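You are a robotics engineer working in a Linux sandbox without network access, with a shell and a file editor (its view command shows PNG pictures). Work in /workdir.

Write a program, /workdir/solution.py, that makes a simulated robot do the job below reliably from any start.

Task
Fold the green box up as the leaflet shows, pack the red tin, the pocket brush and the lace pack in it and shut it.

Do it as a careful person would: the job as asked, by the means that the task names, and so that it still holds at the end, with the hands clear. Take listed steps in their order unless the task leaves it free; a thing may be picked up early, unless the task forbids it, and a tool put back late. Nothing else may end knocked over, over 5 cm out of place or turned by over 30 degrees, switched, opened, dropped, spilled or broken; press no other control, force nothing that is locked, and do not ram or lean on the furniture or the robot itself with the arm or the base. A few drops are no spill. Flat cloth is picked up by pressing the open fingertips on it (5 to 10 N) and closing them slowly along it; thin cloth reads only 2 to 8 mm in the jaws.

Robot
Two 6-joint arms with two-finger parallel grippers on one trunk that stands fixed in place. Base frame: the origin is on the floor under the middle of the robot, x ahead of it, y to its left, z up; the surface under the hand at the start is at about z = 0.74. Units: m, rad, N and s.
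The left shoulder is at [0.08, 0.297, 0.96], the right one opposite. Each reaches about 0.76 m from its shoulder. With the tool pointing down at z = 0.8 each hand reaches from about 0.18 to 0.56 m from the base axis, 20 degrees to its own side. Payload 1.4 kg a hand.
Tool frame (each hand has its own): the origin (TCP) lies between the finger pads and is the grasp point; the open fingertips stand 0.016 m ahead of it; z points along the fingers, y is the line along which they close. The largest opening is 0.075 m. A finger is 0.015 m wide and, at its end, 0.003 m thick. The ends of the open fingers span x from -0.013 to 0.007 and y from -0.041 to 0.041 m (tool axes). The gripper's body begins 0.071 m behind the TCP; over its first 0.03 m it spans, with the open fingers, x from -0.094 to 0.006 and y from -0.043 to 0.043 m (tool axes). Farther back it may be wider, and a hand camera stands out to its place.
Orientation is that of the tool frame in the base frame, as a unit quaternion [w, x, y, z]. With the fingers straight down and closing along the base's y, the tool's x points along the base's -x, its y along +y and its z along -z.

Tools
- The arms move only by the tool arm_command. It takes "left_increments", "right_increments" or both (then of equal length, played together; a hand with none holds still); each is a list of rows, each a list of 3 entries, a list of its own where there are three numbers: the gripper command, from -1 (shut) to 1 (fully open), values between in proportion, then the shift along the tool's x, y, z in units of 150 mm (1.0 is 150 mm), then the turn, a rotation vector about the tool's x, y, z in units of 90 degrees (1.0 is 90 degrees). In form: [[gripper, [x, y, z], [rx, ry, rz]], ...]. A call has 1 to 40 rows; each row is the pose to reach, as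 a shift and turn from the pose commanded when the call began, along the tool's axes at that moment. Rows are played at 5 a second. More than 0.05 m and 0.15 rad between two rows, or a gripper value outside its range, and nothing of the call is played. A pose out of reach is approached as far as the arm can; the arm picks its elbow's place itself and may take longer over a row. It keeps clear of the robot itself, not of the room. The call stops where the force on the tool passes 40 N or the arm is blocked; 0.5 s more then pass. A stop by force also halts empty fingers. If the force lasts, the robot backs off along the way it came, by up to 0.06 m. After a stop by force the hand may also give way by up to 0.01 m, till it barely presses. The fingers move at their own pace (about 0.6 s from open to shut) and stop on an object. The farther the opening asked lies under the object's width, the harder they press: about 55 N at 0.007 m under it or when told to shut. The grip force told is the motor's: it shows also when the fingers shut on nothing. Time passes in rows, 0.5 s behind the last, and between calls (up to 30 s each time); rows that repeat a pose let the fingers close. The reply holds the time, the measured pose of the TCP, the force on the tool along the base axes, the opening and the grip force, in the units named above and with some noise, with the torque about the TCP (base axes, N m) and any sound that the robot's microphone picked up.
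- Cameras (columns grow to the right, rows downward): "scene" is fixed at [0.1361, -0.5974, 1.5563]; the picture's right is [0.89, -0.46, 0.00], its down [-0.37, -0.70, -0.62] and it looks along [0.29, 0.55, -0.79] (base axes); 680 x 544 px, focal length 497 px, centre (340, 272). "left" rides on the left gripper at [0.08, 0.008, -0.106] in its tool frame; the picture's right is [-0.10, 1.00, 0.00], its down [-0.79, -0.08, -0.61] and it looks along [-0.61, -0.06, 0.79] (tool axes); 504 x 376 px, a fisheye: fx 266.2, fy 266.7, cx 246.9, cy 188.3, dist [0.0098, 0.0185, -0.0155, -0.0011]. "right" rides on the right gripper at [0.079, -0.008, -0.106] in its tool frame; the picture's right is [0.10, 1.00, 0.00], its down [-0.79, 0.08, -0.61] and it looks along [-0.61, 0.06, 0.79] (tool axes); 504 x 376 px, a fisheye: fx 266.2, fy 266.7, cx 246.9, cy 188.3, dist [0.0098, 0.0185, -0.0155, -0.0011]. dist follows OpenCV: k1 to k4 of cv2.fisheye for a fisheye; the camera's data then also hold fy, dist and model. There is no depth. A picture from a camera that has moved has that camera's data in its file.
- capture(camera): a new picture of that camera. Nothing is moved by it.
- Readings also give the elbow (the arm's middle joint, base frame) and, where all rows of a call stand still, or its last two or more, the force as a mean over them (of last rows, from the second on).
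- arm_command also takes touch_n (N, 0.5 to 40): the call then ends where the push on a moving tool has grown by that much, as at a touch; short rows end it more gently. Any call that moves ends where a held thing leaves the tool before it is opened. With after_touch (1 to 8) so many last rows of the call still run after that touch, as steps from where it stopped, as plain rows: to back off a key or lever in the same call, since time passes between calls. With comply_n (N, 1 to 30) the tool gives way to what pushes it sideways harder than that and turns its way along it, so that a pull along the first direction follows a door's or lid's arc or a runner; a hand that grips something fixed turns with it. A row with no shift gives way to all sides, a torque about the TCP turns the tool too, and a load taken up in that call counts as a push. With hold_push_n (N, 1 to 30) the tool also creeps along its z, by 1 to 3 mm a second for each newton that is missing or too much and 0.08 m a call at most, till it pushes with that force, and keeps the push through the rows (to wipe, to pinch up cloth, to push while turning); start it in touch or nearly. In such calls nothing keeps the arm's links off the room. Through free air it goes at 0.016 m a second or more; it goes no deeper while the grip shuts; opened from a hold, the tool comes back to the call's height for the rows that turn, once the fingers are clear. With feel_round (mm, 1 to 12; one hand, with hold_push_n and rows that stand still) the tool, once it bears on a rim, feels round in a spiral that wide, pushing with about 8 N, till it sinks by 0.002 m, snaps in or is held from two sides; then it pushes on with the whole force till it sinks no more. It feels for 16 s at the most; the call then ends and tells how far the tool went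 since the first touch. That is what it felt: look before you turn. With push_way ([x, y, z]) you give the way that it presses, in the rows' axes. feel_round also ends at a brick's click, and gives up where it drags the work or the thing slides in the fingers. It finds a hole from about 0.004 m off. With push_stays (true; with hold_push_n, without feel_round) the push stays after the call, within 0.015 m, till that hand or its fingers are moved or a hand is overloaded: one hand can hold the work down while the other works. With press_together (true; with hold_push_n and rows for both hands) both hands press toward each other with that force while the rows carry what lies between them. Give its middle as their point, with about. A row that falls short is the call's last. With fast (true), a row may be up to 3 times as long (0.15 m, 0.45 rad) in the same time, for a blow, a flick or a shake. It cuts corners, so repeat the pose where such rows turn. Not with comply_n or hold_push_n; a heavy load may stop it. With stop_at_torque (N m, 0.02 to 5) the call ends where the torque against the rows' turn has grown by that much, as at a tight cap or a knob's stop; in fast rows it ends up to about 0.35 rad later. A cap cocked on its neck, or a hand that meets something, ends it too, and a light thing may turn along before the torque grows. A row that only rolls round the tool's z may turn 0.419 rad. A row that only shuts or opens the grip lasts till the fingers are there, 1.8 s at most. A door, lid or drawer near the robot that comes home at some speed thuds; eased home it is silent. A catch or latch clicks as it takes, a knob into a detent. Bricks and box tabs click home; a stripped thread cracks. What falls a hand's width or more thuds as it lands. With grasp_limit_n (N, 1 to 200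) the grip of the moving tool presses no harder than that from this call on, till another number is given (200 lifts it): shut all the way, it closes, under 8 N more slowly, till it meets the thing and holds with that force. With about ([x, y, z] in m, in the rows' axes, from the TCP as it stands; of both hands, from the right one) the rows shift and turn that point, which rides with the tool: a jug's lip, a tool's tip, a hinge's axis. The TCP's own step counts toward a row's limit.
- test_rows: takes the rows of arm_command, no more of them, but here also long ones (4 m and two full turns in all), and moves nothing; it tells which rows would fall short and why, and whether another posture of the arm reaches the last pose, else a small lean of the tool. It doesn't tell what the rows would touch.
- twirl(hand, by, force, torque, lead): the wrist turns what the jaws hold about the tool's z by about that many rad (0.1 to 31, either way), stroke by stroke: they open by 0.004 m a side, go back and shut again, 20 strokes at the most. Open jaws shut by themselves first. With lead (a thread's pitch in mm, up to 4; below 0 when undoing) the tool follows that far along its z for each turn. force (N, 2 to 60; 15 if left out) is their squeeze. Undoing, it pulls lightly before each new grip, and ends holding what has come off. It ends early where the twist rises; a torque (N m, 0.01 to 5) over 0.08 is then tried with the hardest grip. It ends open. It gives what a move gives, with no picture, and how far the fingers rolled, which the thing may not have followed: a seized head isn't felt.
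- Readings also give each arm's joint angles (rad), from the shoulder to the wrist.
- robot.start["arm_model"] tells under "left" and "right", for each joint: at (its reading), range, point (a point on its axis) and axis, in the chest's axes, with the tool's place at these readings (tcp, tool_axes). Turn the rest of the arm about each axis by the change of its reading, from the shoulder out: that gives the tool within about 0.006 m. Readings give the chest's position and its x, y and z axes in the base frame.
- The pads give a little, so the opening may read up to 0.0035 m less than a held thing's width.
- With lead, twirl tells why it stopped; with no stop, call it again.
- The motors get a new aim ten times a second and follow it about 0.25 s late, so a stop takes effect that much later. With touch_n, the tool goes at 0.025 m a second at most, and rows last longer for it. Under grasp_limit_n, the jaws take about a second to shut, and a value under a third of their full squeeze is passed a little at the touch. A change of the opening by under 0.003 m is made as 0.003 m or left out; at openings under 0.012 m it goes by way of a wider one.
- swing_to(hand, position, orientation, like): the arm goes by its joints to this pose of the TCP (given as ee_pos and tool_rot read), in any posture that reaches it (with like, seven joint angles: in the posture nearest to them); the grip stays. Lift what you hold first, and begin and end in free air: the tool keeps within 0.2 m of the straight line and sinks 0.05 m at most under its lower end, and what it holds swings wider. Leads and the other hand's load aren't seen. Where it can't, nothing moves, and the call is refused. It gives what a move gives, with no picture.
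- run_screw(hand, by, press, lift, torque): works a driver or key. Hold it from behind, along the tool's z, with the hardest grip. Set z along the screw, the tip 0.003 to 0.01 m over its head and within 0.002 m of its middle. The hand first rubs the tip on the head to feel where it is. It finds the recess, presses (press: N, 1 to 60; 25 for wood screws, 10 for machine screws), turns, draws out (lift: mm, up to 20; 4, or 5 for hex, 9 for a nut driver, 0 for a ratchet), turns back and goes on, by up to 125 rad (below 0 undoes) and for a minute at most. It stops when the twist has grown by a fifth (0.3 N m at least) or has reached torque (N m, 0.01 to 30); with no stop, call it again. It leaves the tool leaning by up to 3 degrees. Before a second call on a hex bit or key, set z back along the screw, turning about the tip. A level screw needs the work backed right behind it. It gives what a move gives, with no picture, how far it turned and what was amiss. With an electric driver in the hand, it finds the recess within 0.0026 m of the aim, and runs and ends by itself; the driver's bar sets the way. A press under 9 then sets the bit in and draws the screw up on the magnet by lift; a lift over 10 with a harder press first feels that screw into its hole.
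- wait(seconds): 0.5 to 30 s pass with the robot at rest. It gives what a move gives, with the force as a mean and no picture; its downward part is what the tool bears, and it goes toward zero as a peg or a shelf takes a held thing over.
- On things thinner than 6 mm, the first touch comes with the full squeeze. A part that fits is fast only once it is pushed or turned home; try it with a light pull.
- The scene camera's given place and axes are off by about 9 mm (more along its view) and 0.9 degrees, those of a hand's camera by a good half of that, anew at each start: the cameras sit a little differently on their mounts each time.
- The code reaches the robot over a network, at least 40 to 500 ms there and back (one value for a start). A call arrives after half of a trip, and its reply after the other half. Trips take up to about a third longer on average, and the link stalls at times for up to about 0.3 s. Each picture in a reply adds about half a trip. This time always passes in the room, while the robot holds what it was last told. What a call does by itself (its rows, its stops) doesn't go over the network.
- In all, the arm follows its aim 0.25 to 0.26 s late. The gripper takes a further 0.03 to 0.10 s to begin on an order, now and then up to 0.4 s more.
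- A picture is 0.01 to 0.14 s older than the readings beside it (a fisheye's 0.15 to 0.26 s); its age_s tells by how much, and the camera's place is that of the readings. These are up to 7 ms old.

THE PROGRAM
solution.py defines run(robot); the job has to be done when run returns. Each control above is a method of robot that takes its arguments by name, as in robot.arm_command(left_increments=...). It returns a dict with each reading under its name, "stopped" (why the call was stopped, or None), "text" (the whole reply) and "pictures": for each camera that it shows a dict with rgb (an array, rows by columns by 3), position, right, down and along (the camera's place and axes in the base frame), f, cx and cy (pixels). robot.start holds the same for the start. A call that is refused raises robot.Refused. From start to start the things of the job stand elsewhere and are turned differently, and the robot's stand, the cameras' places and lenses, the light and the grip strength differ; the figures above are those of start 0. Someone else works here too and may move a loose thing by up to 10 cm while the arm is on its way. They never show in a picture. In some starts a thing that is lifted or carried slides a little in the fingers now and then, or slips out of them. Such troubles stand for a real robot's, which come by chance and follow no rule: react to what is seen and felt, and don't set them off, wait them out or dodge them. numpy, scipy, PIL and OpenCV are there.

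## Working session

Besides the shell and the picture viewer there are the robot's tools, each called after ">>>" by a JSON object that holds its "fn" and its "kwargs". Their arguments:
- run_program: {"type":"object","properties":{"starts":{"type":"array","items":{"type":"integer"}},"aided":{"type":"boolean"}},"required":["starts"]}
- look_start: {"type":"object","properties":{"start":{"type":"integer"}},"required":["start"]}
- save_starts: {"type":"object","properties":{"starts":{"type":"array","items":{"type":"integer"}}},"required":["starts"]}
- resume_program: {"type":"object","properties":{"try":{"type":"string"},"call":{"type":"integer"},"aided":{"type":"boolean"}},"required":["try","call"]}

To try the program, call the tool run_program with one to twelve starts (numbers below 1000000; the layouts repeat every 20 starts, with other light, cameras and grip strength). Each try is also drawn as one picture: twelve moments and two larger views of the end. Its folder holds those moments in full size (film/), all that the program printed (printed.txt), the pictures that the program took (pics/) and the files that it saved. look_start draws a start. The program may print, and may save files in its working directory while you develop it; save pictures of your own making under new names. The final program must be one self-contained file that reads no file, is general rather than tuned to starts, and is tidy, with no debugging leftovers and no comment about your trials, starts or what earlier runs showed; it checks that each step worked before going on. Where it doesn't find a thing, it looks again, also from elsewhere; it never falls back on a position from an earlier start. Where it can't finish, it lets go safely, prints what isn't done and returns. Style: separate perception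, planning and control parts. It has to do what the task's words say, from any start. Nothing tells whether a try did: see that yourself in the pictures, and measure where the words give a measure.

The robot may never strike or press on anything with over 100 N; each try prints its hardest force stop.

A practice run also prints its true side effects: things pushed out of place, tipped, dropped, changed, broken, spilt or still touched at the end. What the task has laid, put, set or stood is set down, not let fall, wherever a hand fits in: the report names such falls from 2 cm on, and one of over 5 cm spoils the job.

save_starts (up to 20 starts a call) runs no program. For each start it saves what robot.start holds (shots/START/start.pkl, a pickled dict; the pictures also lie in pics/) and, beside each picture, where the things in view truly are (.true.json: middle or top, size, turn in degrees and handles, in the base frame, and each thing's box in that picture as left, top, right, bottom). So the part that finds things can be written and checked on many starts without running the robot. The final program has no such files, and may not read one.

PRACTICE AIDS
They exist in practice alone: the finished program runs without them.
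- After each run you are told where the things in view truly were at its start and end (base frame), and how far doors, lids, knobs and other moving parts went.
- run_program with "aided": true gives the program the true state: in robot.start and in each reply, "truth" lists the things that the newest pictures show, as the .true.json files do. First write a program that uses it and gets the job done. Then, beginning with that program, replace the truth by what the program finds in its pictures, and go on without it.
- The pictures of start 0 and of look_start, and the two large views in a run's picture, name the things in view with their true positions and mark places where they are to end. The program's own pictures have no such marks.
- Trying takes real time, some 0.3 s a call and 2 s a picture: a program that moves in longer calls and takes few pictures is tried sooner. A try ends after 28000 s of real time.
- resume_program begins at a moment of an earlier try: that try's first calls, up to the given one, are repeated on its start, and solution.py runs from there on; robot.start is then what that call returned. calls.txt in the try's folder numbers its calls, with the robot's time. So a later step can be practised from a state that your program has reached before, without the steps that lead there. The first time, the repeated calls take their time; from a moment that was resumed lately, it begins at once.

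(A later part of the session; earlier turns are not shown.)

```bash
cd /workdir; cat src/h_control.py
```

```text
# =============================================================================
# Control
# =============================================================================

class Arms:
    """Both arms, moved by true tool poses in the base frame."""

    def __init__(self, robot):
        self.robot, self.reply = robot, robot.start
        self.calibration = {hand: Calibration(hand) for hand in HANDS}
        self.commanded = {hand: self.read(hand) for hand in HANDS}
        self.way = {hand: Way(self.pose(hand), self.gap(hand)) for hand in HANDS}
        self.effort = {hand: np.zeros(3) for hand in HANDS}
        self.adrift, self.clicks = set(), 0

    def read(self, hand):
        return Pose.from_quaternion(self.reply[hand + "_ee_pos"], self.reply[hand + "_tool_rot"])

    def pose(self, hand):
        return self.calibration[hand].true(self.read(hand))

    def gap(self, hand):
        return self.reply[hand + "_finger_gap"]

    def force(self, hand):
        return np.array(self.reply.get(hand + "_mean force", self.reply[hand + "_contact_force"]))

    def recalibrate(self, calibration):
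        self.calibration = calibration
        for hand in HANDS:
            self.way[hand] = Way(calibration[hand].true(self.commanded[hand]), self.way[hand].opening)

    def command(self, hand, way, rounds=3):
        """The motor pose that holds a waypoint: the soft joints are wound up to give its wrench."""
        read = self.calibration[hand].read(way.pose, rounds)
        if not way.wrench.any():
            return read
        posture = Posture(hand, read)
        return posture.turned(read, posture.torques(way.wrench, read.p) / JOINT_STIFFNESS)

    def rows(self, hand, path):
        start = self.commanded[hand]
        return [[min(1.0, max(-1.0, 2 * way.opening / MAX_GAP - 1)), (start.R.T @ (pose.p - start.p) / 0.15).tolist(),
                 (rotation_vector(start.R.T @ pose.R) / (math.pi / 2)).tolist()] for pose, way in path]

    def interpolate(self, hand, ways, speed):
        path = [(self.commanded[hand], self.way[hand])]
        for way in ways:
            begin = path[-1][1]
            changes = np.array([way.pose.minus(begin.pose), self.command(hand, way).minus(path[-1][0])])
            count = max(1, math.ceil(np.linalg.norm(changes[:, :3], axis=1).max() / (speed * MM) - 1e-6),
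                        math.ceil(np.linalg.norm(changes[:, 3:], axis=1).max() / min(0.135, speed / 100)))
            for share in np.arange(1, count + 1) / count:
                between = Way(begin.pose.towards(way.pose, share), begin.opening + (way.opening - begin.opening) * share,
                              begin.wrench + (way.wrench - begin.wrench) * share)
                path.append((self.command(hand, between), between))
        return path[1:]

    def move(self, ways, speed=42, **options):
        """Moves the hands through their waypoints together. Returns why it stopped, if it did."""
        paths = {hand: self.interpolate(hand, own, speed) for hand, own in ways.items()}
        count = max(map(len, paths.values()))
        paths = {hand: path + path[-1:] * (count - len(path)) for hand, path in paths.items()}
        for first in range(0, count, 40):
            part = {hand: path[first:first + 40] for hand, path in paths.items()}
            self.reply = self.robot.arm_command(
                **{hand + "_increments": self.rows(hand, path) for hand, path in part.items()}, **options)
            stopped, text, idle = self.reply["stopped"], self.reply["text"], dict(self.way)
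            self.clicks += "".join(re.findall(r"heard:.*", text)).count("click")
            short = re.search(r"hand out of reach.*?row (\d+).*", text)
            for hand, path in part.items():
                self.commanded[hand], self.way[hand] = path[int(short[1]) - 1 if short else -1]
            if stopped or short:
                self.adrift.update(HANDS)
            for hand in HANDS if stopped else ():
                self.commanded[hand], self.way[hand] = self.read(hand), Way(self.pose(hand), self.way[hand].opening)
            slipped = re.search(r"stopped in row (\d+).*left the tool", text)
            if slipped and not short:
                left = {hand: [way for _, way in path[first + int(slipped[1]) - 1:]] for hand, path in paths.items()}
                return self.move({hand: [way] for hand, way in idle.items() if way.wrench.any()} | left, speed, **options)
            if stopped or short:
                return stopped or short[0]
        return None

    def follow(self, hand, ways, speed, limit, settle=0.0, **options):
        """Moves a hand from waypoint to waypoint, adding the force (up to `limit`) that keeps its tips on the path."""
        tip = np.array(TIP) * MM
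        for count, way in enumerate(ways + ways[-1:] * (6 if settle else 0)):
            stopped = self.move({hand: [way.pushing(self.effort[hand])]}, speed, **options)
            if stopped:
                return stopped
            goal = way.pose(tip)
            error = goal - self.pose(hand)(tip)
            spent = np.linalg.norm(self.effort[hand]) > 0.99 * limit
            if count >= len(ways) - 1 and (np.linalg.norm(error) < settle * MM or spent):
                break
            effort = self.effort[hand] + 0.8 * Posture(hand, self.read(hand)).stiffness(goal) @ error
            self.effort[hand] = effort * min(1.0, limit / np.linalg.norm(effort))
        return None

    def click_home(self, hand, ways, speed):
        """Moves a hand from waypoint to waypoint until both tabs have clicked."""
        for way in ways:
            stopped = None if self.clicks >= 2 else self.move({hand: [way, way]}, speed)
            if stopped:
                return stopped
        return None

    def let_go(self, hand):
        """Eases a hand off whatever it holds or presses."""
        here = Way(self.pose(hand), min(self.gap(hand) + 0.02, MAX_GAP))
        self.move({hand: [here, here, here.backed(30), here.backed(40).raised(30)]}, 12, grasp_limit_n=200)

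    def travel(self, hand, ways):
        """Moves a hand through free air, and makes sure of its commanded pose if that was in doubt."""
        stopped = self.move({hand: ways})
        pose = self.commanded[hand]
        if not stopped and (hand in self.adrift or np.linalg.norm(self.read(hand).p - pose.p) > 6 * MM):
            try:
                self.reply = self.robot.swing_to(hand=hand, position=pose.p.tolist(), orientation=pose.quaternion(),
                                                 like=list(self.reply[hand + "_joint angles"]))
                self.adrift.discard(hand)
            except self.robot.Refused:
                pass
        return stopped

    def wait(self, seconds):
        self.reply = self.robot.wait(seconds=seconds)

    def play(self, hand, strokes):
        """Plays strokes until one is stopped. Returns why, if one was."""
        for stroke in strokes:
            if stroke.firm:
                stopped = self.follow(hand, stroke.ways, stroke.speed, stroke.firm, **stroke.options)
            elif stroke.until_click:
                stopped = self.click_home(hand, stroke.ways, stroke.speed)
            else:
                stopped, self.effort[hand] = self.move({hand: stroke.ways}, stroke.speed, **stroke.options), np.zeros(3)
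            if stopped:
                return stopped
            if stroke.hold:
                self.wait(stroke.hold)
        return None


class Cameras:
    """Takes pictures, with what is known of each camera's place and colour cast."""

    def __init__(self, arms):
        self.arms, self.tints, self.scene = arms, {}, None

    def view(self, name, picture):
        view, arms = View(picture, name, self.tints.get(name)), self.arms
        if name in HANDS:
            view.read = arms.read(name)
        self.place(view)
        for hand in HANDS:
            view.block(*arm_balls(hand, arms.pose(hand), arms.gap(hand)), own=hand == name)
        return view

    def place(self, view):
        if view.name in HANDS:
            arm = self.arms.calibration[view.name]
            view.pose = arm.true(view.read) @ arm.mount(view.read.inverse() @ view.given)
        if self.scene:
            view.pose, view.doubt = (view.pose, (MM, 0.004)) if view.name in HANDS else (self.scene, (MM, 0.001))

    def look(self, name):
        return self.view(name, self.arms.robot.capture(camera=name)["pictures"][name])
```

```bash
cd /workdir; cat src/i_job.py; cat dev/harness.py dev/all.py dev/sub.py dev/mk.sh
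```

```text
# =============================================================================
# The job
# =============================================================================

# Where the box is best worked on (x, y, yaw) with its lid to the right; mirrored if the lid lies to the left.
WALL_STATION, FRONT_STATION, LID_STATION = (0.378, -0.215, 195), (0.37, -0.08, 170), (0.39, -0.10, 178)
PARKED = {"left": Pose((0.22, 0.46, 0.99), turn(UP, 40) @ DOWN), "right": Pose((0.17, -0.53, 0.99), turn(UP, -55) @ DOWN)}
COMFORT = 0.5


class Job:
    def __init__(self, robot):
        self.arms = Arms(robot)
        self.cameras, self.planner = Cameras(self.arms), Planner(self.arms)
        self.station, self.board = WALL_STATION, None

    @property
    def box(self):
        return self.planner.box

    # ----- moving about

    def go(self, hand, way, margin=0.015):
        for _ in range(3):
            if not self.arms.travel(hand, self.planner.transit(hand, way, margin)):
                return
        raise Failure("the %s hand's way is blocked" % hand)

    def park(self, *hands):
        for hand in hands:
            if np.linalg.norm(self.arms.pose(hand).p - PARKED[hand].p) > 0.04:
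                self.go(hand, Way(PARKED[hand], MAX_GAP))

    def look_from(self, hand, target, bearing, **stance):
        way = self.planner.viewpoint(hand, target, bearing, **stance)
        if way is None:
            return []
        self.park(other(hand))
        self.go(hand, way)
        self.arms.move({hand: [way]})
        return [self.cameras.look(hand)]

    # ----- finding things

    def survey(self):
        """Finds the blank, calibrates both arms and the scene camera on it, and maps what stands near."""
        first = [self.cameras.view(name, picture) for name, picture in self.arms.robot.start["pictures"].items()]
        self.planner.set_box(search_blank(first) or Box(Pose((0, 0, 0))))
        self.park(*HANDS)
        scene = self.cameras.look("scene")
        blank = search_blank([scene]) or search_blank(first + [scene])
        if blank is None:
            raise Failure("the flat box is nowhere to be seen")
        self.planner.set_box(blank)
        views = [view for hand in HANDS for view in self.circle(hand)]
        for hand in HANDS:
            self.cameras.tints[hand] = np.median([view.tint for view in views if view.name == hand], axis=0)
        for view in views:
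            view.balance(self.cameras.tints[view.name])
        calibration, blank, _ = calibrate(views, blank)
        self.arms.recalibrate(calibration)
        self.planner.set_box(blank)
        self.cameras.scene = Fit([scene], blank, 1e-5, reaches=(24, 16, 10, 6, 4, 3)).views[0].pose
        self.cameras.tints["scene"] = scene.tint
        for view in views + [scene]:
            self.cameras.place(view)
        self.map_table(scene, views)

    def circle(self, hand):
        """Pictures of the blank in many postures of one arm."""
        spots = sorted((self.box.at(0, y, 0) for y in (-110, 0, 130, 220)), key=lambda spot: np.linalg.norm(spot - ARM_BASE[hand]))
        views = []
        for k, (roll, lean, pitch, distance) in enumerate(((-80, -15, 0, 0.27), (-70, 12, 15, 0.22), (0, 20, 20, 0.3),
                                                           (5, -15, 0, 0.23), (75, -20, 10, 0.3), (80, 15, 0, 0.24))):
            for spot in spots[k % 3::-1]:
                heading = math.degrees(math.atan2(*(spot - ARM_BASE[hand])[1::-1]))
                seen = self.look_from(hand, spot, heading + roll, lean=lean, pitch=pitch, distance=distance)
                views += seen
                if seen:
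                    break
        return views

    def map_table(self, scene, views):
        self.board, leaflet = find_board([scene] + views), find_leaflet(scene, views, self.box)
        if self.board:
            self.planner.slabs["board"] = Slab(self.board.shifted(-UP * BOARD[2] / 2), BOARD + [0, BOARD_LABEL, 0])
            self.planner.slabs["goods"] = Slab(self.board.shifted(UP * 0.011), (0.095, 0.25, 0.022))
        if leaflet:
            self.planner.slabs["leaflet"] = Slab(leaflet[0] @ Pose((0.045, 0, 0.15)), (0.1, leaflet[1], 0.42))

    def observe(self, hand, hinges, expected=None):
        """Looks at the box, from more sides if need be, until its model fits the pictures."""
        expected = expected or self.box
        self.planner.set_box(expected, self.box)
        target = np.mean([expected.at(0, 0, 20)] + [expected.crease(name).p for name in hinges[:2]], axis=0)
        ahead, views = wrap(2 * expected.pose.yaw()) / 2, []
        for eye, bearing in ((hand, 0), (hand, 60), (hand, -60), (other(hand), 0), (other(hand), -60), (other(hand), 60)):
            seen = self.look_from(eye, target, ahead + bearing)
            views += seen + ([self.cameras.look("scene")] if seen and not views else [])
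            box = self.track(views, expected, hinges) if seen else None
            if box:
                self.planner.set_box(box)
                return
        raise Failure("the box cannot be made out")

    # ----- doing one step

    def perform(self, plan):
        """Carries out a plan. Returns False if the box was no longer where the plan has it."""
        hand, helper, strokes = plan.hand, other(plan.hand), plan.strokes
        self.park(hand if plan.pin else helper)
        first, approach = (helper, plan.pin) if plan.pin else (hand, strokes)
        self.go(first, approach[0].ways[0])
        if not self.in_place(first):
            return False
        stopped, pinned = None, len(strokes)
        if plan.pin:
            stopped, pinned = self.arms.play(helper, plan.pin[:2]), plan.option.pins.during.stop or pinned
            self.go(hand, strokes[0].ways[0])
        stopped = stopped or self.arms.play(hand, strokes[:pinned])
        if plan.pin:
            self.arms.play(helper, plan.pin[2:])
        if stopped or self.arms.play(hand, strokes[pinned:]):
            self.arms.let_go(hand)
        return True

    def slide(self, goal):
        """Slides the box to a pose by one of its standing sides, in stages if need be."""
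        for _ in range(5):
            if np.linalg.norm(goal.minus(self.box.pose) * [1, 1, 0, 0, 0, 0.15]) < 0.014:
                return
            stages = [self.box.pose.towards(goal, share) for share in (1.0, 0.6, 0.35, 0.2)]
            plans = ((stage, self.planner.plan(drag_action(self.box, stage), least)) for least in (0.5, 0.2) for stage in stages)
            stage, plan = next((found for found in plans if found[1]), (None, None))
            if plan is None:
                return
            self.observe(plan.hand, SIDES, Box(stage, self.box.angles) if self.perform(plan) else None)

    def station_pose(self):
        x, y, yaw = self.station
        return Pose.planar(x, y, TABLE_Z, yaw) if self.box.pose.R[0, 0] < 0 else Pose.planar(x, -y, TABLE_Z, 180 - yaw)

    def move_to(self, station):
        self.station = station
        self.slide(next(self.planner.places(self.station_pose()), self.box.pose))

    def prepare(self, make, avoid=()):
        """Plans an action, first sliding the box to a better place for it if that is needed and possible."""
        def fresh():
            action = make(self.box)
            for index in avoid:
                action.options[index % len(action.options)].penalty += 0.3
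            return action

        for _ in range(2):
            action = fresh()
            plan = self.planner.plan(action, 0.05)
            best, goal = plan.worth + 0.1 if plan else -np.inf, None
            if best >= COMFORT + 0.1 or all(self.box.angles[name] < 60 for name in SIDES):
                break
            for pose in itertools.islice(self.planner.places(self.station_pose()), 500):
                there = self.planner.plan(action, max(best, 0.2), pose, enough=0.85)
                if there and there.worth > best:
                    best, goal = there.worth, pose
                if best >= COMFORT + 0.2:
                    break
            if goal is None:
                break
            self.slide(goal)
        else:
            plan = self.planner.plan(fresh(), 0.05)
        if plan is None:
            raise Failure("neither hand can reach to %s" % action.name)
        return plan

    def work(self, what, done, make, hinges, tries=4):
        """Repeats an action, differently if it did not help, until it has had its effect."""
        failed = {}
        for _ in range(tries):
            if done():
                return
            before = self.box.angles[hinges[0]]
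            plan = self.prepare(make, failed.get(make(self.box).name, ()))
            performed = self.perform(plan)
            self.observe(plan.hand, hinges, self.box.folded(plan.action.outcome) if performed else None)
            if performed and self.box.angles[hinges[0]] < before + 4:
                failed.setdefault(plan.action.name, []).append(plan.action.options.index(plan.option))
        if not done():
            raise Failure("%s: it stands at %.0f degrees" % (what, self.box.angles[hinges[0]]))

    def crease(self, name, top, least):
        self.work("folding the " + title(name), lambda: self.box.angles[name] >= least,
                  lambda box: fold_action(box, name, top), family(name), 8)

    # ----- the steps

    def raise_sides(self):
        def ease(name):
            plan = self.planner.plan(fold_action(self.box, name, 150))
            return plan.worth if plan else -1

        first, second = sorted(SIDES, key=ease, reverse=True)
        self.crease(first, 150, 62)
        self.move_to(WALL_STATION)
        self.crease(second, 150, 86)
        self.crease(first, 150, 86)

    def turn_ears(self):
        for name in BACK_EARS + FRONT_EARS:
            self.work("turning in the " + title(name), lambda: self.box.angles[name] >= 74,
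                      lambda box: ear_action(box, name), [name, PANELS[name].parent])

    def roll_front(self):
        self.crease("inner", 50, 14)
        self.station = FRONT_STATION
        self.work("rolling the front wall over", lambda: self.box.angles["rim"] + self.box.angles["inner"] > 165,
                  roll_action, ["inner", "rim", "front"] + FRONT_EARS)
        plan = self.prepare(seat_action)
        self.perform(plan)
        self.observe(plan.hand, FRONT)

    def crease_lid(self):
        self.move_to(LID_STATION)
        self.crease("flap", 125, 62)
        for name in WINGS:
            self.crease(name, 156, 88)

    def raise_back(self):
        self.work("lifting the lid", lambda: self.box.angles["back"] >= 11, lift_action, LID[:3] + BACK_EARS)
        self.work("raising the back wall", lambda: self.box.angles["back"] >= 30, raise_action, LID[:3] + BACK_EARS)

    def pack(self):
        self.planner.slabs.pop("goods", None)
        for name in GOODS:
            self.pack_item(name)

    def packed(self, name):
        x, y, z = self.box.pose.inverse()(self.planner.slabs[name].pose.p) / MM
        return abs(x) < 80 and abs(y) < 72 and z < 40

    def plan_transfer(self, name):
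        """The best pair of a grip on an item and a way to set it down in the box with that grip."""
        item, action, best = self.planner.slabs[name], pick_action(name, self.planner.slabs[name]), (-np.inf, None, None)
        for option in sorted(action.options, key=lambda option: option.penalty):
            taking = self.planner.plan(Action("pick", [option], action.touched), max(best[0] + option.penalty, 0.15))
            if taking:
                grip = taking.strokes[1].ways[0].pose.inverse() @ item.pose
                setting = self.planner.plan(put_action(self.box, name, taking.hand, grip), 0.05)
                worth = min(taking.worth, setting.worth if setting else -1)
                if worth > best[0]:
                    best = (worth, taking, grip)
        return best

    def holding(self, hand, name):
        return abs(self.arms.gap(hand) - GOODS[name][1] + 2 * MM) < 6 * MM

    def pack_item(self, name):
        for _ in range(7):
            self.find_goods(name)
            if self.packed(name):
                return
            item = self.planner.slabs[name]
            worth, taking, grip = self.plan_transfer(name)
            if taking is None:
                hand = min(HANDS, key=lambda hand: np.linalg.norm(item.pose.p - ARM_BASE[hand]))
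                beyond = np.linalg.norm((item.pose.p - ARM_BASE[hand])[:2]) - 0.535
                taking = self.planner.plan(rake_action(name, item, hand, max(beyond, 0.02)), 0.05)
                if taking is None:
                    raise Failure("the %s is out of reach" % name)
            elif worth < 0.1:
                self.prepare(lambda box: put_action(box, name, taking.hand, grip))
            hand = taking.hand
            self.park(other(hand))
            self.go(hand, taking.strokes[0].ways[0])
            if not self.still_there(hand, name):
                continue
            if self.arms.play(hand, taking.strokes) or grip and not self.set_down(hand, name, grip):
                self.arms.let_go(hand)
        raise Failure("the %s does not get into the box" % name)

    def set_down(self, hand, name, grip):
        del self.planner.slabs[name]
        setting = self.planner.plan(put_action(self.box, name, hand, grip), -0.2)
        if not setting or not self.holding(hand, name):
            return False
        self.go(hand, setting.strokes[0].ways[0], 0.04)
        if not self.holding(hand, name):
            return False
        self.planner.slabs[name] = Slab(setting.strokes[1].ways[0].pose @ grip, GOODS[name])
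        return not self.arms.play(hand, setting.strokes)

    def shut(self):
        for name in GOODS:
            self.planner.slabs.pop(name)
        self.work("shutting the lid", lambda: self.box.angles["lid"] + self.box.angles["back"] > 174, shut_action,
                  ["lid", "back", "flap"], 3)


def title(name):
    return name if isinstance(name, str) else name[0]


def run(robot):
    job = Job(robot)
    steps = [("finding the box", job.survey), ("sides up", job.raise_sides), ("ears in", job.turn_ears),
             ("front wall", job.roll_front), ("flap and wings", job.crease_lid), ("back wall", job.raise_back),
             ("packing", job.pack), ("shutting", job.shut)]
    for count, (_, step) in enumerate(steps):
        try:
            step()
        except (Failure, robot.Refused) as trouble:
            print("Stopped: %s. Not done: %s." % (trouble, ", ".join(name for name, _ in steps[count:])))
            break
    job.park(*HANDS)



import pickle, os, re, sys, time, glob
np.set_printoptions(precision=1,suppress=True,linewidth=200)
class Spy:
    """dev wrapper: prints unusual reply lines, collects truth"""
    def __init__(s,robot):
        s._r=robot; s.start=robot.start; s.Refused=robot.Refused; s.truth={}; s.n=0; s._note(robot.start)
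    def _note(s,rep):
        for t in rep.get('truth') or []: s.truth[t['name']]=t
        s.fresh=[t['name'] for t in rep.get('truth') or []]
    def __getattr__(s,name):
        def f(**k):
            rep=getattr(s._r,name)(**k); s._note(rep); s.n+=1
            if name!='capture':
                for l in rep['text'].split('\n'):
                    if not re.match(r'(stops so far|left_|right_|chest|time_s|(left|right) joints allow)',l): log('  !',s.n,name,l[:200])
            return rep
        return f
def log(*a):
    with open('log.txt','a') as f: print(*a,file=f)
def ckname(r): return '/workdir/ck/%.1f_%s.pkl'%(r['time_s'],'_'.join('%.3f'%v for v in r['left_ee_pos']+r['right_ee_pos']))
def enc(o):
    if isinstance(o,Pose): return ('Pose',o.p,o.R)
    if isinstance(o,Box): return ('Box',enc(o.pose),o.angles)
    if isinstance(o,Slab): return ('Slab',enc(o.pose),o.half*2)
    if isinstance(o,dict): return {k:enc(v) for k,v in o.items()}
    if isinstance(o,list): return [enc(v) for v in o]
    return o
def dec(o):
    if isinstance(o,tuple) and isinstance(o[0],str) and o[0] in('Pose','Box','Slab'): return Pose(o[1],o[2]) if o[0]=='Pose' else {'Box':Box,'Slab':Slab}[o[0]](dec(o[1]),o[2])
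    if isinstance(o,dict): return {k:dec(v) for k,v in o.items()}
    if isinstance(o,list): return [dec(v) for v in o]
    return o
def overlay(view,box,name=None):
    im=np.ascontiguousarray(view.rgb[...,::-1]).copy(); im=cv2.resize(im,None,fx=1.5,fy=1.5)
    im[cv2.resize(view.blocked,None,fx=1.5,fy=1.5)>.5,0]+=40
    for n,f in box.frames().items():
        P=f(EDGES[n][0]); uv=view.project(P); d=np.linalg.norm(P-view.pose.p,axis=1); vis=box.depths(view.pose.p,(P-view.pose.p)/d[:,None])[0]>d-.005
        for u,v in zip(uv,vis):
            if v and abs(u).max()<2000: cv2.circle(im,(int((u[0]*1.5+.25)*16),int((u[1]*1.5+.25)*16)),16,(0,0,255),-1,shift=4)
    if name: cv2.imwrite(name,im)
    return im
NAMES={'front':'front wall','rim':'wall top','inner':'inner wall','back':'back wall','lid':'lid','flap':'lid flap'}
for _s,_n in((1,'right'),(-1,'left')): NAMES|={('side',_s):_n+' side',('front ear',_s):_n+' front ear',('back ear',_s):_n+' back ear',('wing',_s):_n+' lid wing'}
def tangles(robot):
    out={k:robot.truth['green box '+n]['now'] for k,n in NAMES.items() if 'green box '+n in robot.truth}
    for n,t in robot.truth.items():
        if 'flap' in n and 'now' in t: out['flap']=t['now']
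    return out
def short(n): return n[:2] if isinstance(n,str) else ''.join(w[0] for w in n[0].split())+'+-'[n[1]<0]
def astr(a,ref=None): return ' '.join('%s%.0f'%(short(k),v) for k,v in a.items() if abs(v-(ref[k] if ref else 0))>1.5)
def pstr(p): return '(%.0f,%.0f,%.0f)'%(p.p[0]*1000,p.p[1]*1000,p.yaw()%360)
def encview(v): return {a:enc(b) if a!='blocked' else np.packbits(b>.5) for a,b in v.__dict__.items() if a in('name','given','pose','focal','centre','lens','doubt','read','blocked','tint')}|{'png':cv2.imencode('.png',v.rgb)[1]}
def decview(d):
    v=View.__new__(View); v.__dict__.update(dec(d)); v.rgb=cv2.imdecode(d['png'],1); v.blocked=np.unpackbits(d['blocked']).reshape(v.rgb.shape[:2]).astype(np.float32); v.balance(v.tint); return v
def load(f):
    d=pickle.load(open(f,'rb')); vs=d.pop('views'); return dec(d)|{'views':[decview(v) for v in vs]}
STEPS='survey raise_sides turn_ears roll_front crease_lid raise_back pack shut'.split()
class Dev(Job):
    """logging, checkpoints and dumps"""
    def __init__(s,robot):
        s.robot=Spy(robot); super().__init__(s.robot); s.step=0; s.off=np.zeros(6); s.count=0; s.tag=''
    def save(s):
        A=s.arms; A.wait(.5)
        d=dict(cal={h:c.values for h,c in A.calibration.items()},cmd=enc(A.commanded),way={h:(enc(w.pose),w.opening,w.wrench) for h,w in A.way.items()},n=s.robot.n,truth=s.robot.truth,
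               own=enc({k:v for k,v in s.__dict__.items() if k not in('robot','arms','cameras','planner')}),box=enc(s.box),slabs=enc(s.planner.slabs),tints=s.cameras.tints,scene=enc(s.cameras.scene),clicks=A.clicks)
        pickle.dump(d,open(ckname(A.reply),'wb')); return s.robot.n
    def restore(s,f=None):
        A=s.arms
        if f is None:
            if s.robot.start['time_s']<1: return
            f=ckname(s.robot.start)
            if not os.path.exists(f):
                key=lambda n:np.array([float(v) for v in n[12:-4].split('_')]); f=min(glob.glob('/workdir/ck/*'),key=lambda n:np.abs((key(n)-key(f))*[.001,1,1,1,1,1,1]).sum()); print('nearest ck',f)
        d=pickle.load(open(f,'rb')); s.robot.n=d['n']; s.robot.truth=d['truth']; A.clicks=d['clicks']
        A.calibration={h:Calibration(h,v) for h,v in d['cal'].items()}; A.commanded=dec(d['cmd']); A.way={h:Way(dec(w[0]),*w[1:]) for h,w in d['way'].items()}
        s.__dict__.update(dec(d['own'])); s.planner.set_box(dec(d['box'])); s.planner.slabs=dec(d['slabs']); s.cameras.tints=d['tints']; s.cameras.scene=dec(d['scene'])
    def dump(s,kind,views,**k):
        s.count+=1; pickle.dump(enc(dict(tag=s.tag,true=tangles(s.robot),truth=s.robot.truth,off=s.off,slabs=s.planner.slabs,board=s.board)|k)|dict(views=[encview(v) for v in views]),open('%s%03d.pkl'%(kind,s.count),'wb'))
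    def true_pose(s):
        tb=s.robot.truth['green box']; return Pose.planar(*tb['centre'][:2],.74,tb['yaw'])
    def map_table(s,scene,views):
        if 'green box' in s.robot.truth: s.off=s.box.pose.minus(s.true_pose())
        s.dump('sur',[scene]+views,box=s.box); super().map_table(scene,views); L=s.planner.slabs.get('leaflet')
        log('survey',len(views),'box',pstr(s.box.pose),'off',s.off*[1e3,1e3,1e3,57,57,57],'board',s.board and pstr(s.board),'leaflet',L and pstr(L.pose@Pose((-.045,0,-.15))))
    def perform(s,plan):
        a=plan.option.arguments; s.tag='%s %s r%.2f p%.2f#%d%s'%(plan.action.name,plan.hand[0],plan.rating,plan.option.penalty,plan.action.options.index(plan.option),' pin' if plan.pin else '')
        return super().perform(plan)
    def observe(s,hand,hinges,expected=None):
        old=s.box; super().observe(hand,hinges,expected); d=(expected or old).pose.inverse()@s.box.pose; tb=s.robot.truth.get('green box',{})
        log('%d t%.0f o%d %s: %s | at %s d %s %.1f%s'%(s.save(),s.arms.reply['time_s'],s.count,s.tag,astr(s.box.angles,old.angles),pstr(s.box.pose),d.p[:2]*1000,d.yaw(),' TILT %s'%tb['tilt'] if tb.get('tilt',0)>1 else '')); s.tag=''
class Aided(Dev):
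    def track(s,views,expected,hinges):
        if len(views)<3: return None
        f=Fit(views,Box(s.true_pose().nudged(s.off),expected.angles|tangles(s.robot)),.004); s.dump('obs',views,box=expected,hinges=hinges,fit=f.box); return f.box
    def in_place(s,hand):
        v=s.cameras.look(hand); s.dump('app',[v],box=s.box); e=s.true_pose().nudged(s.off).minus(s.box.pose)
        if np.linalg.norm(e[:2])>.008: log('MOVED',e*1000); return False
        return True
    def true_item(s,name):
        t=s.robot.truth[name]; return Slab(Pose.planar(*(t['centre']+s.off[:3]),t['yaw']),GOODS[name])
    def find_goods(s,name):
        target=s.planner.slabs[name].pose.p if name in s.planner.slabs else s.board.p
        views=s.look_from('left',target,math.degrees(math.atan2(*(target-ARM_BASE['left'])[1::-1])))+[s.cameras.look('scene')]
        for n in GOODS:
            if n in s.robot.truth: s.planner.slabs[n]=s.true_item(n)
        s.dump('goo',views,box=s.box); log(s.save(),'goods',name,s.box.pose.inverse()(s.planner.slabs[name].pose.p)*1000,s.robot.truth[name]['tilt'])
    def still_there(s,hand,name):
        v=s.cameras.look(hand); s.dump('gap',[v],box=s.box); return np.linalg.norm(s.true_item(name).pose.p-s.planner.slabs[name].pose.p)<.004
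    def plan_transfer(s,name):
        r=super().plan_transfer(name); log('transfer %.2f'%r[0],r[1] and r[1].option.arguments); return r
def drive(J,last='shut'):
    J.restore()
    try:
        while J.step<=STEPS.index(last):
            getattr(J,STEPS[J.step])(); J.step+=1; log(J.save(),'DONE',STEPS[J.step-1],'t%.0f'%J.arms.reply['time_s'],astr(tangles(J.robot)))
    except Failure as e: log('FAILED',e); print('FAILED',STEPS[J.step],e)
    J.park(*HANDS); J.cameras.look('scene'); print('END',astr(tangles(J.robot)))
def peek(J,tag,h,frame,names,cam='scene'):
    J.cameras.look(cam); A=J.arms; I=frame.inverse(); o=np.array(TIP)*MM; P=A.pose(h)(o); t=tangles(J.robot)
    print(f"{tag} tip={I(P)*1000} lag={I.R@(P-A.way[h].pose(o))*1000} F={I.R@A.force(h)} gap={A.gap(h)*1000:.1f} eff={I.R@A.effort[h]}",*['%s %.0f'%(short(n),t[n]) for n in names])
import glob
for f in sorted(glob.glob('/workdir/src/*.py'))+['/workdir/dev/harness.py']: exec(compile(open(f).read(),f,'exec'))
def offline(ck=None,cls=None,start=9):
    class R: start=None; Refused=Exception
    R.start=pickle.load(open('/workdir/shots/%d/start.pkl'%start,'rb')); J=(cls or Aided)(R())
    if ck is not None: J.restore(max(glob.glob('/workdir/ck/%s*'%ck),key=os.path.getmtime))
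    return J
def sub(f,*pairs):
    f=f if '/' in f else '/workdir/src/'+f
    s=open(f).read()
    for a,b in pairs:
        assert a in s,(f,a)
        s=s.replace(a,b)
    open(f,'w').write(s)
def swap(f,start,end,new):
    f=f if '/' in f else '/workdir/src/'+f
    s=open(f).read(); i=s.index(start); j=s.index(end,i+1) if end else len(s)
    open(f,'w').write(s[:i]+new+s[j:])
#!/bin/sh
cd /workdir; cat src/*.py dev/harness.py dev/$1.py > solution.py; python3 -m py_compile solution.py
```

```bash
cd /workdir; for d in runs/049_start*; do echo "== $d"; grep -v "left the tool" $d/log.txt | cut -c1-190; done; cat dev/dry.py
```

```text
== runs/049_start1
survey 12 box (425,-235,143) off [ -3.1 -11.6  -0.3   0.    0.   -1.6] board (588,148,60) leaflet (665,-506,354)
41 DONE survey t74 
59 t105 o3 pry r r1.00 p0.00#0: s+19 | at (425,-233,143) d [ 1.4 -1.1] 0.0
77 t142 o5 swing r r1.00 p0.13#24: s+81 | at (423,-234,143) d [0.9 2. ] -0.7
91 t163 o7 drag r r1.00 p0.06#2:  | at (387,-215,194) d [-9.   2.6] -1.0
109 t201 o9 pry r r1.00 p0.00#0: s-23 | at (383,-216,195) d [ 4.  -0.4] 0.8
127 t241 o11 swing r r0.97 p0.00#0: s-82 fe--1 | at (385,-219,194) d [-1.1  3.3] -0.6
153 t281 o13 press r r1.00 p0.00#9: s-89 fe--14 be--14 | at (385,-219,194) d [0. 0.] 0.0
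179 t321 o15 press r r1.00 p0.00#0: s+90 fe+-19 be+-19 | at (386,-220,194) d [-0.3  1.2] 0.0
180 DONE raise_sides t322 s+90 fe+-19 be+-19 s-89 fe--14 be--14
202 t375 o17 ear r r1.00 p0.00#10 pin: be+85 | at (385,-221,194) d [1.1 0.5] -0.4
216 t398 o19 drag r r1.00 p0.00#15:  | at (379,-197,187) d [-0.7  2.4] -0.4
237 t454 o21 ear r r0.88 p0.00#10 pin: be-85 | at (379,-198,186) d [0.4 0.6] -0.3
258 t508 o23 ear r r1.00 p0.00#0 pin: fe+85 | at (378,-199,186) d [0.9 0.4] 0.1
272 t530 o25 drag r r1.00 p0.00#30:  | at (376,-232,202) d [ 1.1 -3.7] -0.6
293 t588 o27 ear r r0.74 p0.07#2 pin: s-78 fe-70 | at (411,-239,218) d [-30.1  19.8] 15.8
314 t642 o29 ear r r1.00 p0.07#4 pin: fe-85 | at (410,-239,218) d [ 0.7 -0.7] -0.2
315 DONE turn_ears t643 s+89 fe+85 be+85 s-78 fe-85 be-85
329 t669 o31 drag r r1.00 p0.06#16:  | at (379,-218,195) d [-0.4  3.6] -0.3
347 t700 o33 pry r r1.00 p0.23#19:  | at (377,-221,195) d [2.9 2.1] 0.2
361 t751 o35 drag r r1.00 p0.06#1:  | at (395,-237,155) d [-2.6  1.2] -0.0
379 t784 o37 pry r r0.83 p0.28#22:  | at (391,-241,156) d [2.  5.1] 0.7
397 t847 o39 pry r r1.00 p0.53#19:  | at (390,-245,156) d [-1.3  3.7] 0.4
415 t911 o41 pry r r0.54 p0.10#18: s-89 | at (390,-251,156) d [-1.6  5.5] -0.2
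433 t943 o43 pry r r0.94 p0.28#25:  | at (389,-255,156) d [-0.8  4.2] 0.6
451 t974 o45 pry r r0.78 p0.13#1: in16 | at (387,-254,157) d [ 1.7 -0.2] 0.0
465 t998 o47 drag r r1.00 p0.00#0:  | at (371,-84,170) d [-2.   3.2] -0.3
  ! 496 arm_command the left forearm leant on something, up to 6 N
  ! 497 arm_command the left forearm leant on something, up to 7 N
  ! 498 arm_command the left forearm leant on something, up to 9 N
  ! 499 arm_command the left forearm leant on something, up to 9 N
  ! 500 arm_command the left forearm leant on something, up to 10 N
  ! 501 arm_command the left forearm leant on something, up to 9 N
  ! 502 arm_command the right forearm leant on something, up to 9 N
  ! 503 arm_command the left forearm leant on something, up to 7 N
  ! 504 arm_command the left forearm leant on something, up to 7 N
  ! 511 arm_command the left forearm leant on something, up to 5 N
523 t1090 o49 roll l r1.00 p0.17#4 pin: fr90 ri75 in104 s+90 fe+90 fe-90 | at (380,-88,170) d [-9.1  2.4] -0.2
  ! 528 arm_command heard: click, click
537 t1119 o51 seat r r1.00 p0.00#0: ri92 in87 | at (378,-88,170) d [2.1 0.6] -0.0
538 DONE roll_front t1120 fr90 ri92 in87 s+90 fe+90 be+84 s-90 fe-90 be-84
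552 t1139 o53 drag r r1.00 p0.00#0:  | at (390,-97,178) d [ 0.2 -2.9] -0.4
570 t1169 o55 pry r r1.00 p0.00#27: fl24 | at (391,-98,178) d [-1.4  1. ] 0.2
590 t1205 o57 swing r r1.00 p0.00#15: fl73 | at (395,-96,178) d [-3.3 -2.3] -0.1
608 t1238 o59 pry r r1.00 p0.00#0: w+24 | at (393,-96,178) d [1.3 0.2] -0.0
626 t1273 o61 swing r r1.00 p0.17#2: w+69 | at (396,-99,177) d [-2.8  2.9] -0.6
648 t1308 o63 press r r1.00 p0.00#0: w+66 | at (401,-94,180) d [-4.2 -4.9] 2.7
671 t1346 o65 press r r1.00 p0.05#1: w+64 | at (403,-92,182) d [-2.5 -2.7] 1.9
694 t1383 o67 press r r1.00 p0.05#2:  | at (403,-92,182) d [-0.4 -0.1] 0.3
717 t1420 o69 press r r1.00 p0.13#3: w+60 | at (407,-88,184) d [-4.  -3.9] 1.6
733 t1452 o71 swing r r1.00 p0.17#2: w+70 | at (407,-88,183) d [0.4 0.7] -0.3
761 t1492 o73 press r r1.00 p0.13#6: w+40 | at (424,-59,199) d [-18.9 -28.5] 15.9
FAILED folding the wing: it stands at 40 degrees
== runs/049_start10
survey 10 box (280,-214,197) off [-4.6 -4.4  0.2  0.   0.  -0.4] board (340,152,135) leaflet (557,-182,351)
36 DONE survey t74 
54 t112 o3 pry r r1.00 p0.10#9: s-22 | at (278,-215,197) d [ 2.1 -0.2] 0.4
72 t150 o5 swing r r1.00 p0.17#2: s-70 | at (276,-217,197) d [2.8 1.6] -0.0
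86 t172 o7 drag r r0.52 p0.00#0:  | at (310,-227,192) d [1.9 3.2] 0.8
100 t197 o9 drag r r0.54 p0.20#4:  | at (319,-227,190) d [ 4.8 -2.2] 0.8
114 t221 o11 drag r r0.35 p0.20#4:  | at (335,-227,187) d [ 4.4 -3.6] 0.8
128 t243 o13 drag r r0.27 p0.20#4:  | at (345,-227,186) d [-1.7 -1.7] 0.9
FAILED neither hand can reach to pry
== runs/049_start11
survey 12 box (453,-180,183) off [11.8 16.6 -0.5  0.   0.   2.3] board (512,100,81) leaflet (660,-284,3)
42 DONE survey t82 
60 t120 o3 pry r r1.00 p0.23#46: s+18 | at (451,-179,183) d [ 2.1 -1.7] 0.2
78 t155 o5 swing r r1.00 p0.23#3: s+60 | at (461,-178,183) d [-10.2   0.1] -0.8
96 t186 o7 swing r r1.00 p0.23#3: s+65 | at (463,-180,182) d [-1.8  1.7] -0.7
112 t218 o9 drag l r1.00 p0.20#20:  | at (418,-203,189) d [-5.5  2.6] -0.5
127 t245 o11 drag r r0.88 p0.13#21:  | at (403,-205,191) d [ 0.  -1.6] -0.5
141 t271 o13 drag r r0.58 p0.13#21:  | at (399,-207,191) d [-0.6 -0.3] -0.4
155 t292 o15 drag r r0.38 p0.20#7:  | at (388,-213,193) d [-1.7  1.4] -0.7
173 t330 o17 pry r r1.00 p0.00#0: s-23 | at (382,-215,194) d [6.5 1. ] 0.9
191 t371 o19 swing r r0.94 p0.00#0: s-82 | at (380,-217,193) d [2.3 1. ] -0.7
217 t412 o21 press r r1.00 p0.00#9: s-96 fe--40 be--41 | at (385,-217,193) d [-4.6  1.1] -0.2
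243 t452 o23 press r r1.00 p0.00#0: s+54 | at (403,-216,191) d [-17.3   3.5] -2.4
259 t487 o25 swing r r0.99 p0.17#62: s+70 | at (405,-218,190) d [-1.7  2.4] -0.9
285 t527 o27 press r r1.00 p0.05#1: s+65 | at (418,-217,189) d [-13.8   1. ] -0.6
313 t568 o29 press r r1.00 p0.05#2: s+58 | at (433,-219,187) d [-13.5   4.6] -2.4
329 t597 o31 swing r r1.00 p0.23#3: s+70 | at (434,-220,186) d [-1.   0.7] -0.9
356 t639 o33 press r r1.00 p0.13#3: s+42 fe--37 | at (523,-253,169) d [-85.7  42.3] -17.2
372 t674 o35 swing r r1.00 p0.37#87: s+62 fe--33 | at (527,-254,168) d [-4.  0.] -0.4
388 t707 o37 swing r r1.00 p0.37#87:  | at (527,-253,168) d [ 0.3 -1.2] 0.1
FAILED folding the side: it stands at 62 degrees
== runs/049_start18
  ! 26 arm_command right hand out of reach, approached as far as the arm can: row 14 (row 14: the arm would meet the robot's body; short by 0.002 m and 0.122 rad)
  ! 27 arm_command right hand out of reach, approached as far as the arm can: row 1 (row 1: the arm would meet the robot's body; short by 0.002 m and 0.122 rad)
  ! 28 arm_command right hand out of reach, approached as far as the arm can: row 1 (row 1: the arm would meet the robot's body; short by 0.001 m and 0.122 rad)
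FAILED the right hand's way is blocked
== runs/049_start6
survey 12 box (381,-192,356) off [-12.5  -0.1  -0.    0.    0.   -0.2] board (312,260,84) leaflet None
41 DONE survey t91 
59 t136 o3 pry r r1.00 p0.00#0: s+24 | at (375,-193,355) d [-6.  -0.9] -0.8
77 t182 o5 swing r r1.00 p0.00#0: s+82 | at (375,-192,355) d [-0.9  0.9] 0.1
91 t207 o7 drag r r1.00 p0.06#17:  | at (417,-80,307) d [-7.7 -2.5] 2.3
109 t243 o9 pry r r1.00 p0.00#0: s-23 | at (415,-80,307) d [-0.9 -0.7] 0.1
125 t282 o11 swing r r1.00 p0.00#0: s-82 | at (416,-82,307) d [ 1.6 -0.7] -0.2
151 t330 o13 press r r1.00 p0.00#0: s-92 fe--26 be--26 | at (415,-81,307) d [-1.2 -0.1] 0.1
177 t379 o15 press r r1.00 p0.00#9: s+88 fe+-12 be+-12 | at (415,-80,307) d [-0.2  0.3] -0.1
178 DONE raise_sides t381 s+88 fe+-12 be+-12 s-92 fe--26 be--26
FAILED neither hand can reach to ear
"""dry run of the planning on saved starts: every action succeeds"""
exec(open('/workdir/dev/all.py').read())
import json
log=lambda *a:None
class Dry(Job):
    def __init__(s,start):
        class R: Refused=Exception
        R.start=pickle.load(open('/workdir/shots/%d/start.pkl'%start,'rb')); super().__init__(R()); s.out=[]; s.T={}; s.rows=0
        for f in glob.glob('/workdir/shots/%d/pics/*.true.json'%start):
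            d=json.load(open(f)); s.T|={t['name']:t for t in d.get('things',d.get('truth'))}
        t=s.T['green box']; s.planner.set_box(Box(Pose.planar(*t['centre'][:2],.74,t['yaw'])))
        s.items={n:Slab(Pose.planar(*s.T[n]['centre'],s.T[n]['yaw']),GOODS[n]) for n in GOODS}
        b=s.items['pocket brush'].pose; s.board=Pose.planar(*(b.p[:2]+(s.items['red tin'].pose.p-b.p)[:2]*.12),.748,b.yaw())
        s.planner.slabs['goods']=Slab(s.board.shifted(UP*.011),(.095,.25,.022)); s.planner.slabs['board']=Slab(s.board.shifted(-UP*.004),BOARD+[0,.025,0])
        x,w=LEAF[start]; s.planner.slabs['leaflet']=Slab(Pose.planar(x,-.15,.74,w)@Pose(R=turn((0,1,0),38))@Pose((.045,0,.15)),(.1,.48,.42))
        A=s.arms
        def move(ways,*a,**k):
            for h,w in ways.items(): A.way[h]=w[-1]; s.rows+=len(w)
        A.move=move; A.travel=lambda h,w:move({h:w}); A.pose=lambda h:A.way[h].pose; A.wait=lambda t:None; s.cameras.look=lambda n:None
        A.play=lambda h,S:move({h:[S[-1].ways[-1]]}) if S else None
    def go(s,h,way,margin=.015):
        path=s.planner.transit(h,way,margin); c=min(s.planner.clearance(h,w) for w in path[1:-1] or path); P=s.planner
        sc=min(P.self_clearance(h,s.arms.command(h,w,1),w.opening,P.balls(other(h),s.arms.way[other(h)])) for w in path)
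        if c<.002 or sc<0: s.out.append('<%s%.0f/%.0f>'%(h[0],c*1000,sc*1000))
        s.arms.travel(h,path)
    def in_place(s,h): return True
    def still_there(s,h,n): return True
    def holding(s,h,n): return True
    def track(s,views,expected,hinges): return expected
    def perform(s,plan):
        n=plan.action.name; s.out.append('%s%s%d'%(n[:3],'' if plan.hand=='right' else 'L',min(9,plan.worth*10))+('!' if plan.option.pins and not plan.pin else '')); return super().perform(plan)
    def slide(s,goal): super().slide(goal); s.out.append(pstr(s.box.pose))
    def find_goods(s,name):
        if name in s.planner.slabs and s.packed(name): return
        if s.out[-1]=='rake':
            it=s.items[name]; d=(it.pose.p-ARM_BASE['left'])*[1,1,0]; s.items[name]=Slab(it.pose.shifted(-d+unit(d)*.535),GOODS[name])
        for n in GOODS:
            if n==name or n not in s.planner.slabs: s.planner.slabs[n]=s.items[n]
    def plan_transfer(s,name):
        r=super().plan_transfer(name); s.out.append('rake' if r[1] is None else '%s%s%d'%(name[:3],r[1].hand[0],r[0]*10)); return r
LEAF={0:(.68,6),1:(.67,8),2:(.63,8),3:(.67,-20),4:(.67,-5),5:(.60,-15),6:(.58,0),7:(.59,-7),8:(.66,0),9:(.59,-7),10:(.54,2),11:(.62,0),12:(.67,-12),13:(.63,8),14:(.55,5),15:(.58,-8),16:(.61,-14),17:(.65,-12),18:(.56,0),19:(.56,4)}
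for k in map(int,sys.argv[1:]):
    J=Dry(k); t=time.time()
    try:
        J.out.append('cal%d'%sum(len(J.circle(h)) for h in HANDS))
        for st in STEPS[1:]: getattr(J,st)(); J.out.append('|')
    except Failure as e: J.out.append('FAIL %s'%e)
    print(k,' '.join(J.out),'%.0fs rows %d'%(time.time()-t,J.rows),flush=True)
```

```bash
cd /workdir; for d in runs/046_start*; do echo "== $d"; grep -v "left the tool" $d/log.txt | cut -c1-170; done
```

```text
== runs/046_start0
survey 12 box (467,-114,159) off [3.6 9.1 0.  0.  0.  1.5] board (464,280,33) leaflet (681,-150,6)
41 DONE survey t90 
59 t130 o3 pry r r1.00 p0.10#18: s+23 | at (465,-113,159) d [ 1.7 -0.5] 0.1
77 t174 o5 swing r r1.00 p0.40#48: s+81 | at (468,-110,158) d [-1.1 -3.7] -0.3
91 t202 o7 drag r r1.00 p0.06#2:  | at (377,-189,195) d [-2.1  0. ] -0.3
109 t246 o9 pry r r1.00 p0.00#0: s-24 | at (373,-191,195) d [4.4 0.1] 0.6
127 t289 o11 swing r r0.95 p0.17#60: s-82 | at (372,-191,195) d [ 1.1 -0.2] 0.2
150 t334 o13 press r r1.00 p0.00#9:  | at (373,-190,195) d [-1.8 -0.2] -0.1
172 t377 o15 press r r1.00 p0.05#10:  | at (377,-190,195) d [-4.1  0.7] -0.5
196 t424 o17 press r r1.00 p0.05#11:  | at (380,-189,195) d [-2.9  0.1] 0.2
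219 t470 o19 press r r1.00 p0.13#12:  | at (384,-188,195) d [-4.1  0.1] 0.1
245 t520 o21 press r r1.00 p0.18#13:  | at (390,-186,194) d [-6.2 -0.8] -0.9
271 t570 o23 press r r0.92 p0.18#14: s-90 fe--21 be--21 | at (395,-185,195) d [-5.1  0.1] 0.3
296 t618 o25 press r r1.00 p0.00#0: s+91 fe+-24 be+-25 | at (395,-185,194) d [-0.1  0.1] -0.1
297 DONE raise_sides t619 s+91 fe+-24 be+-25 s-90 fe--21 be--21
319 t680 o27 ear r r1.00 p0.00#10 pin: be+85 | at (395,-185,194) d [0.5 0.4] 0.0
333 t705 o29 drag r r1.00 p0.00#45:  | at (367,-162,180) d [-7.1  2.1] 0.6
354 t769 o31 ear r r1.00 p0.00#10 pin: be-85 | at (366,-162,179) d [1. 0.] -0.1
375 t830 o33 ear r r1.00 p0.00#0 pin: fe+85 | at (366,-163,179) d [0.1 0.5] -0.0
389 t861 o35 drag r r1.00 p0.06#32:  | at (392,-192,218) d [-0.1  2.7] -0.9
410 t931 o37 ear r r0.84 p0.00#0 pin: fe-86 | at (390,-194,217) d [2.8 0.5] -0.7
411 DONE turn_ears t932 s+91 fe+85 be+85 s-90 fe-86 be-85
429 t967 o39 pry r r0.85 p0.13#1: in17 | at (388,-194,217) d [ 1.  -1.3] -0.1
443 t992 o41 drag r r1.00 p0.00#45:  | at (373,-105,177) d [-3.2  4.5] 0.6
457 t1017 o43 drag r r1.00 p0.06#1:  | at (374,-47,183) d [-3.1  7.3] -0.8
  ! 502 arm_command heard: click, click
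512 t1118 o45 roll l r0.68 p0.00#0 pin: fr90 ri79 in101 fe+90 fe-90 | at (374,-51,183) d [-0.3  3.5] 0.1
526 t1152 o47 seat r r1.00 p0.00#0: ri93 in86 | at (372,-40,182) d [  1.3 -10.8] -0.9
527 DONE roll_front t1153 fr90 ri93 in86 s+90 fe+90 be+85 s-90 fe-90 be-85
541 t1177 o49 drag r r1.00 p0.00#0:  | at (388,-95,178) d [ 2.2 -4.8] 0.2
559 t1212 o51 pry r r1.00 p0.00#27: fl24 | at (388,-95,178) d [0.3 0. ] 0.0
577 t1252 o53 swing r r1.00 p0.00#15: fl73 | at (390,-94,178) d [-1.9 -1.4] 0.2
595 t1291 o55 pry r r0.95 p0.05#6: w+24 | at (390,-94,179) d [-0.2  0. ] 0.2
609 t1324 o57 drag r r1.00 p0.13#48:  | at (466,-35,147) d [ 2.1 -5.1] 1.1
627 t1366 o59 swing r r0.93 p0.27#0: w+82 | at (464,-38,147) d [-0.4  4.1] -0.0
654 t1415 o61 press r r1.00 p0.00#0: w+94 | at (461,-39,147) d [2.3 1.9] -0.3
672 t1453 o63 pry r r1.00 p0.00#27: w-24 | at (462,-39,146) d [-1.5 -0. ] -0.7
690 t1496 o65 swing r r1.00 p0.27#60: w-82 | at (462,-38,146) d [ 0.7 -0.9] -0.4
716 t1544 o67 press r r1.00 p0.00#9:  | at (463,-39,146) d [-0.5  0.2] 0.4
742 t1592 o69 press r r1.00 p0.05#10:  | at (463,-39,146) d [-0.4  0. ] -0.0
768 t1640 o71 press r r1.00 p0.05#11:  | at (463,-39,146) d [ 0.3 -0. ] 0.1
795 t1690 o73 press r r1.00 p0.13#12: w-96 | at (463,-41,147) d [-0.9  1.7] 0.7
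796 DONE crease_lid t1692 fr90 ri93 in86 fl73 s+90 fe+90 be+84 w+94 s-90 fe-90 be-84 w-96
810 t1716 o75 drag r r1.00 p0.13#48:  | at (395,-97,177) d [-4.5 -3.4] -1.1
832 t1779 o77 lift r r1.00 p0.10#18 pin: ba17 | at (394,-97,177) d [1.  0.2] 0.4
861 t1854 o79 raise r r1.00 p0.10#18 pin: ba64 li3 fl79 be+88 be-88 | at (369,36,172) d [  31.3 -131.3] -5.1
862 DONE raise_back t1856 fr90 ri93 in86 ba64 li3 fl79 s+90 fe+90 be+88 w+94 s-90 fe-90 be-88 w-96
868 goods red tin [-132.  -186.9   17. ] 0
transfer 0.87 (270, -12, 0)
883 goods red tin [-43.3   6.8  12. ] 0
888 goods pocket brush [ -79.5 -253.5   18. ] 0
transfer 0.87 (0, 0, 0)
903 goods pocket brush [32.2 30.2 13. ] 0
908 goods lace pack [ -29.7 -315.3   16. ] 0
transfer 0.50 (0, -12, 0)
923 goods lace pack [ 36.8 -18.6  11. ] 0
924 DONE pack t1987 fr90 ri93 in86 ba39 fl74 s+90 fe+90 be+86 w+94 s-90 fe-90 be-86 w-96
FAILED neither hand can reach to shut
== runs/046_start14
survey 12 box (359,-154,176) off [-3.   4.9 -0.   0.   0.   0.8] board (316,180,66) leaflet (527,-150,351)
42 DONE survey t82 
60 t116 o3 pry r r0.67 p0.15#15:  | at (357,-151,176) d [ 2.6 -3. ] 0.1
78 t149 o5 pry r r0.37 p0.10#9:  | at (354,-150,175) d [ 2.6 -0.7] -0.4
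96 t180 o7 pry r r0.33 p0.28#16: s+18 | at (353,-150,175) d [ 1.3 -0.2] -0.1
114 t216 o9 swing r r0.87 p0.33#1: s+75 | at (351,-152,175) d [1.6 2.2] -0.4
132 t252 o11 pry r r0.79 p0.05#30: s-23 | at (348,-153,175) d [3.1 1.4] 0.4
150 t290 o13 swing r r1.00 p0.17#60: s-82 | at (344,-151,176) d [ 4.3 -1.4] 0.4
173 t328 o15 press r r1.00 p0.00#9:  | at (345,-152,175) d [-1.5  0.5] -0.4
199 t369 o17 press r r1.00 p0.05#10:  | at (351,-153,175) d [-6.4  0.6] -0.9
224 t410 o19 press r r1.00 p0.05#11:  | at (355,-153,175) d [-3.4 -0.2] 0.3
248 t450 o21 press r r1.00 p0.13#12:  | at (357,-154,175) d [-2.4  0.6] -0.1
272 t491 o23 press r r1.00 p0.18#13:  | at (359,-154,175) d [-1.9 -0.2] -0.2
298 t535 o25 press r r1.00 p0.18#14: s-85 fe--5 be--5 | at (367,-155,174) d [-7.6  0. ] -0.5
FAILED folding the side: it stands at 85 degrees
```

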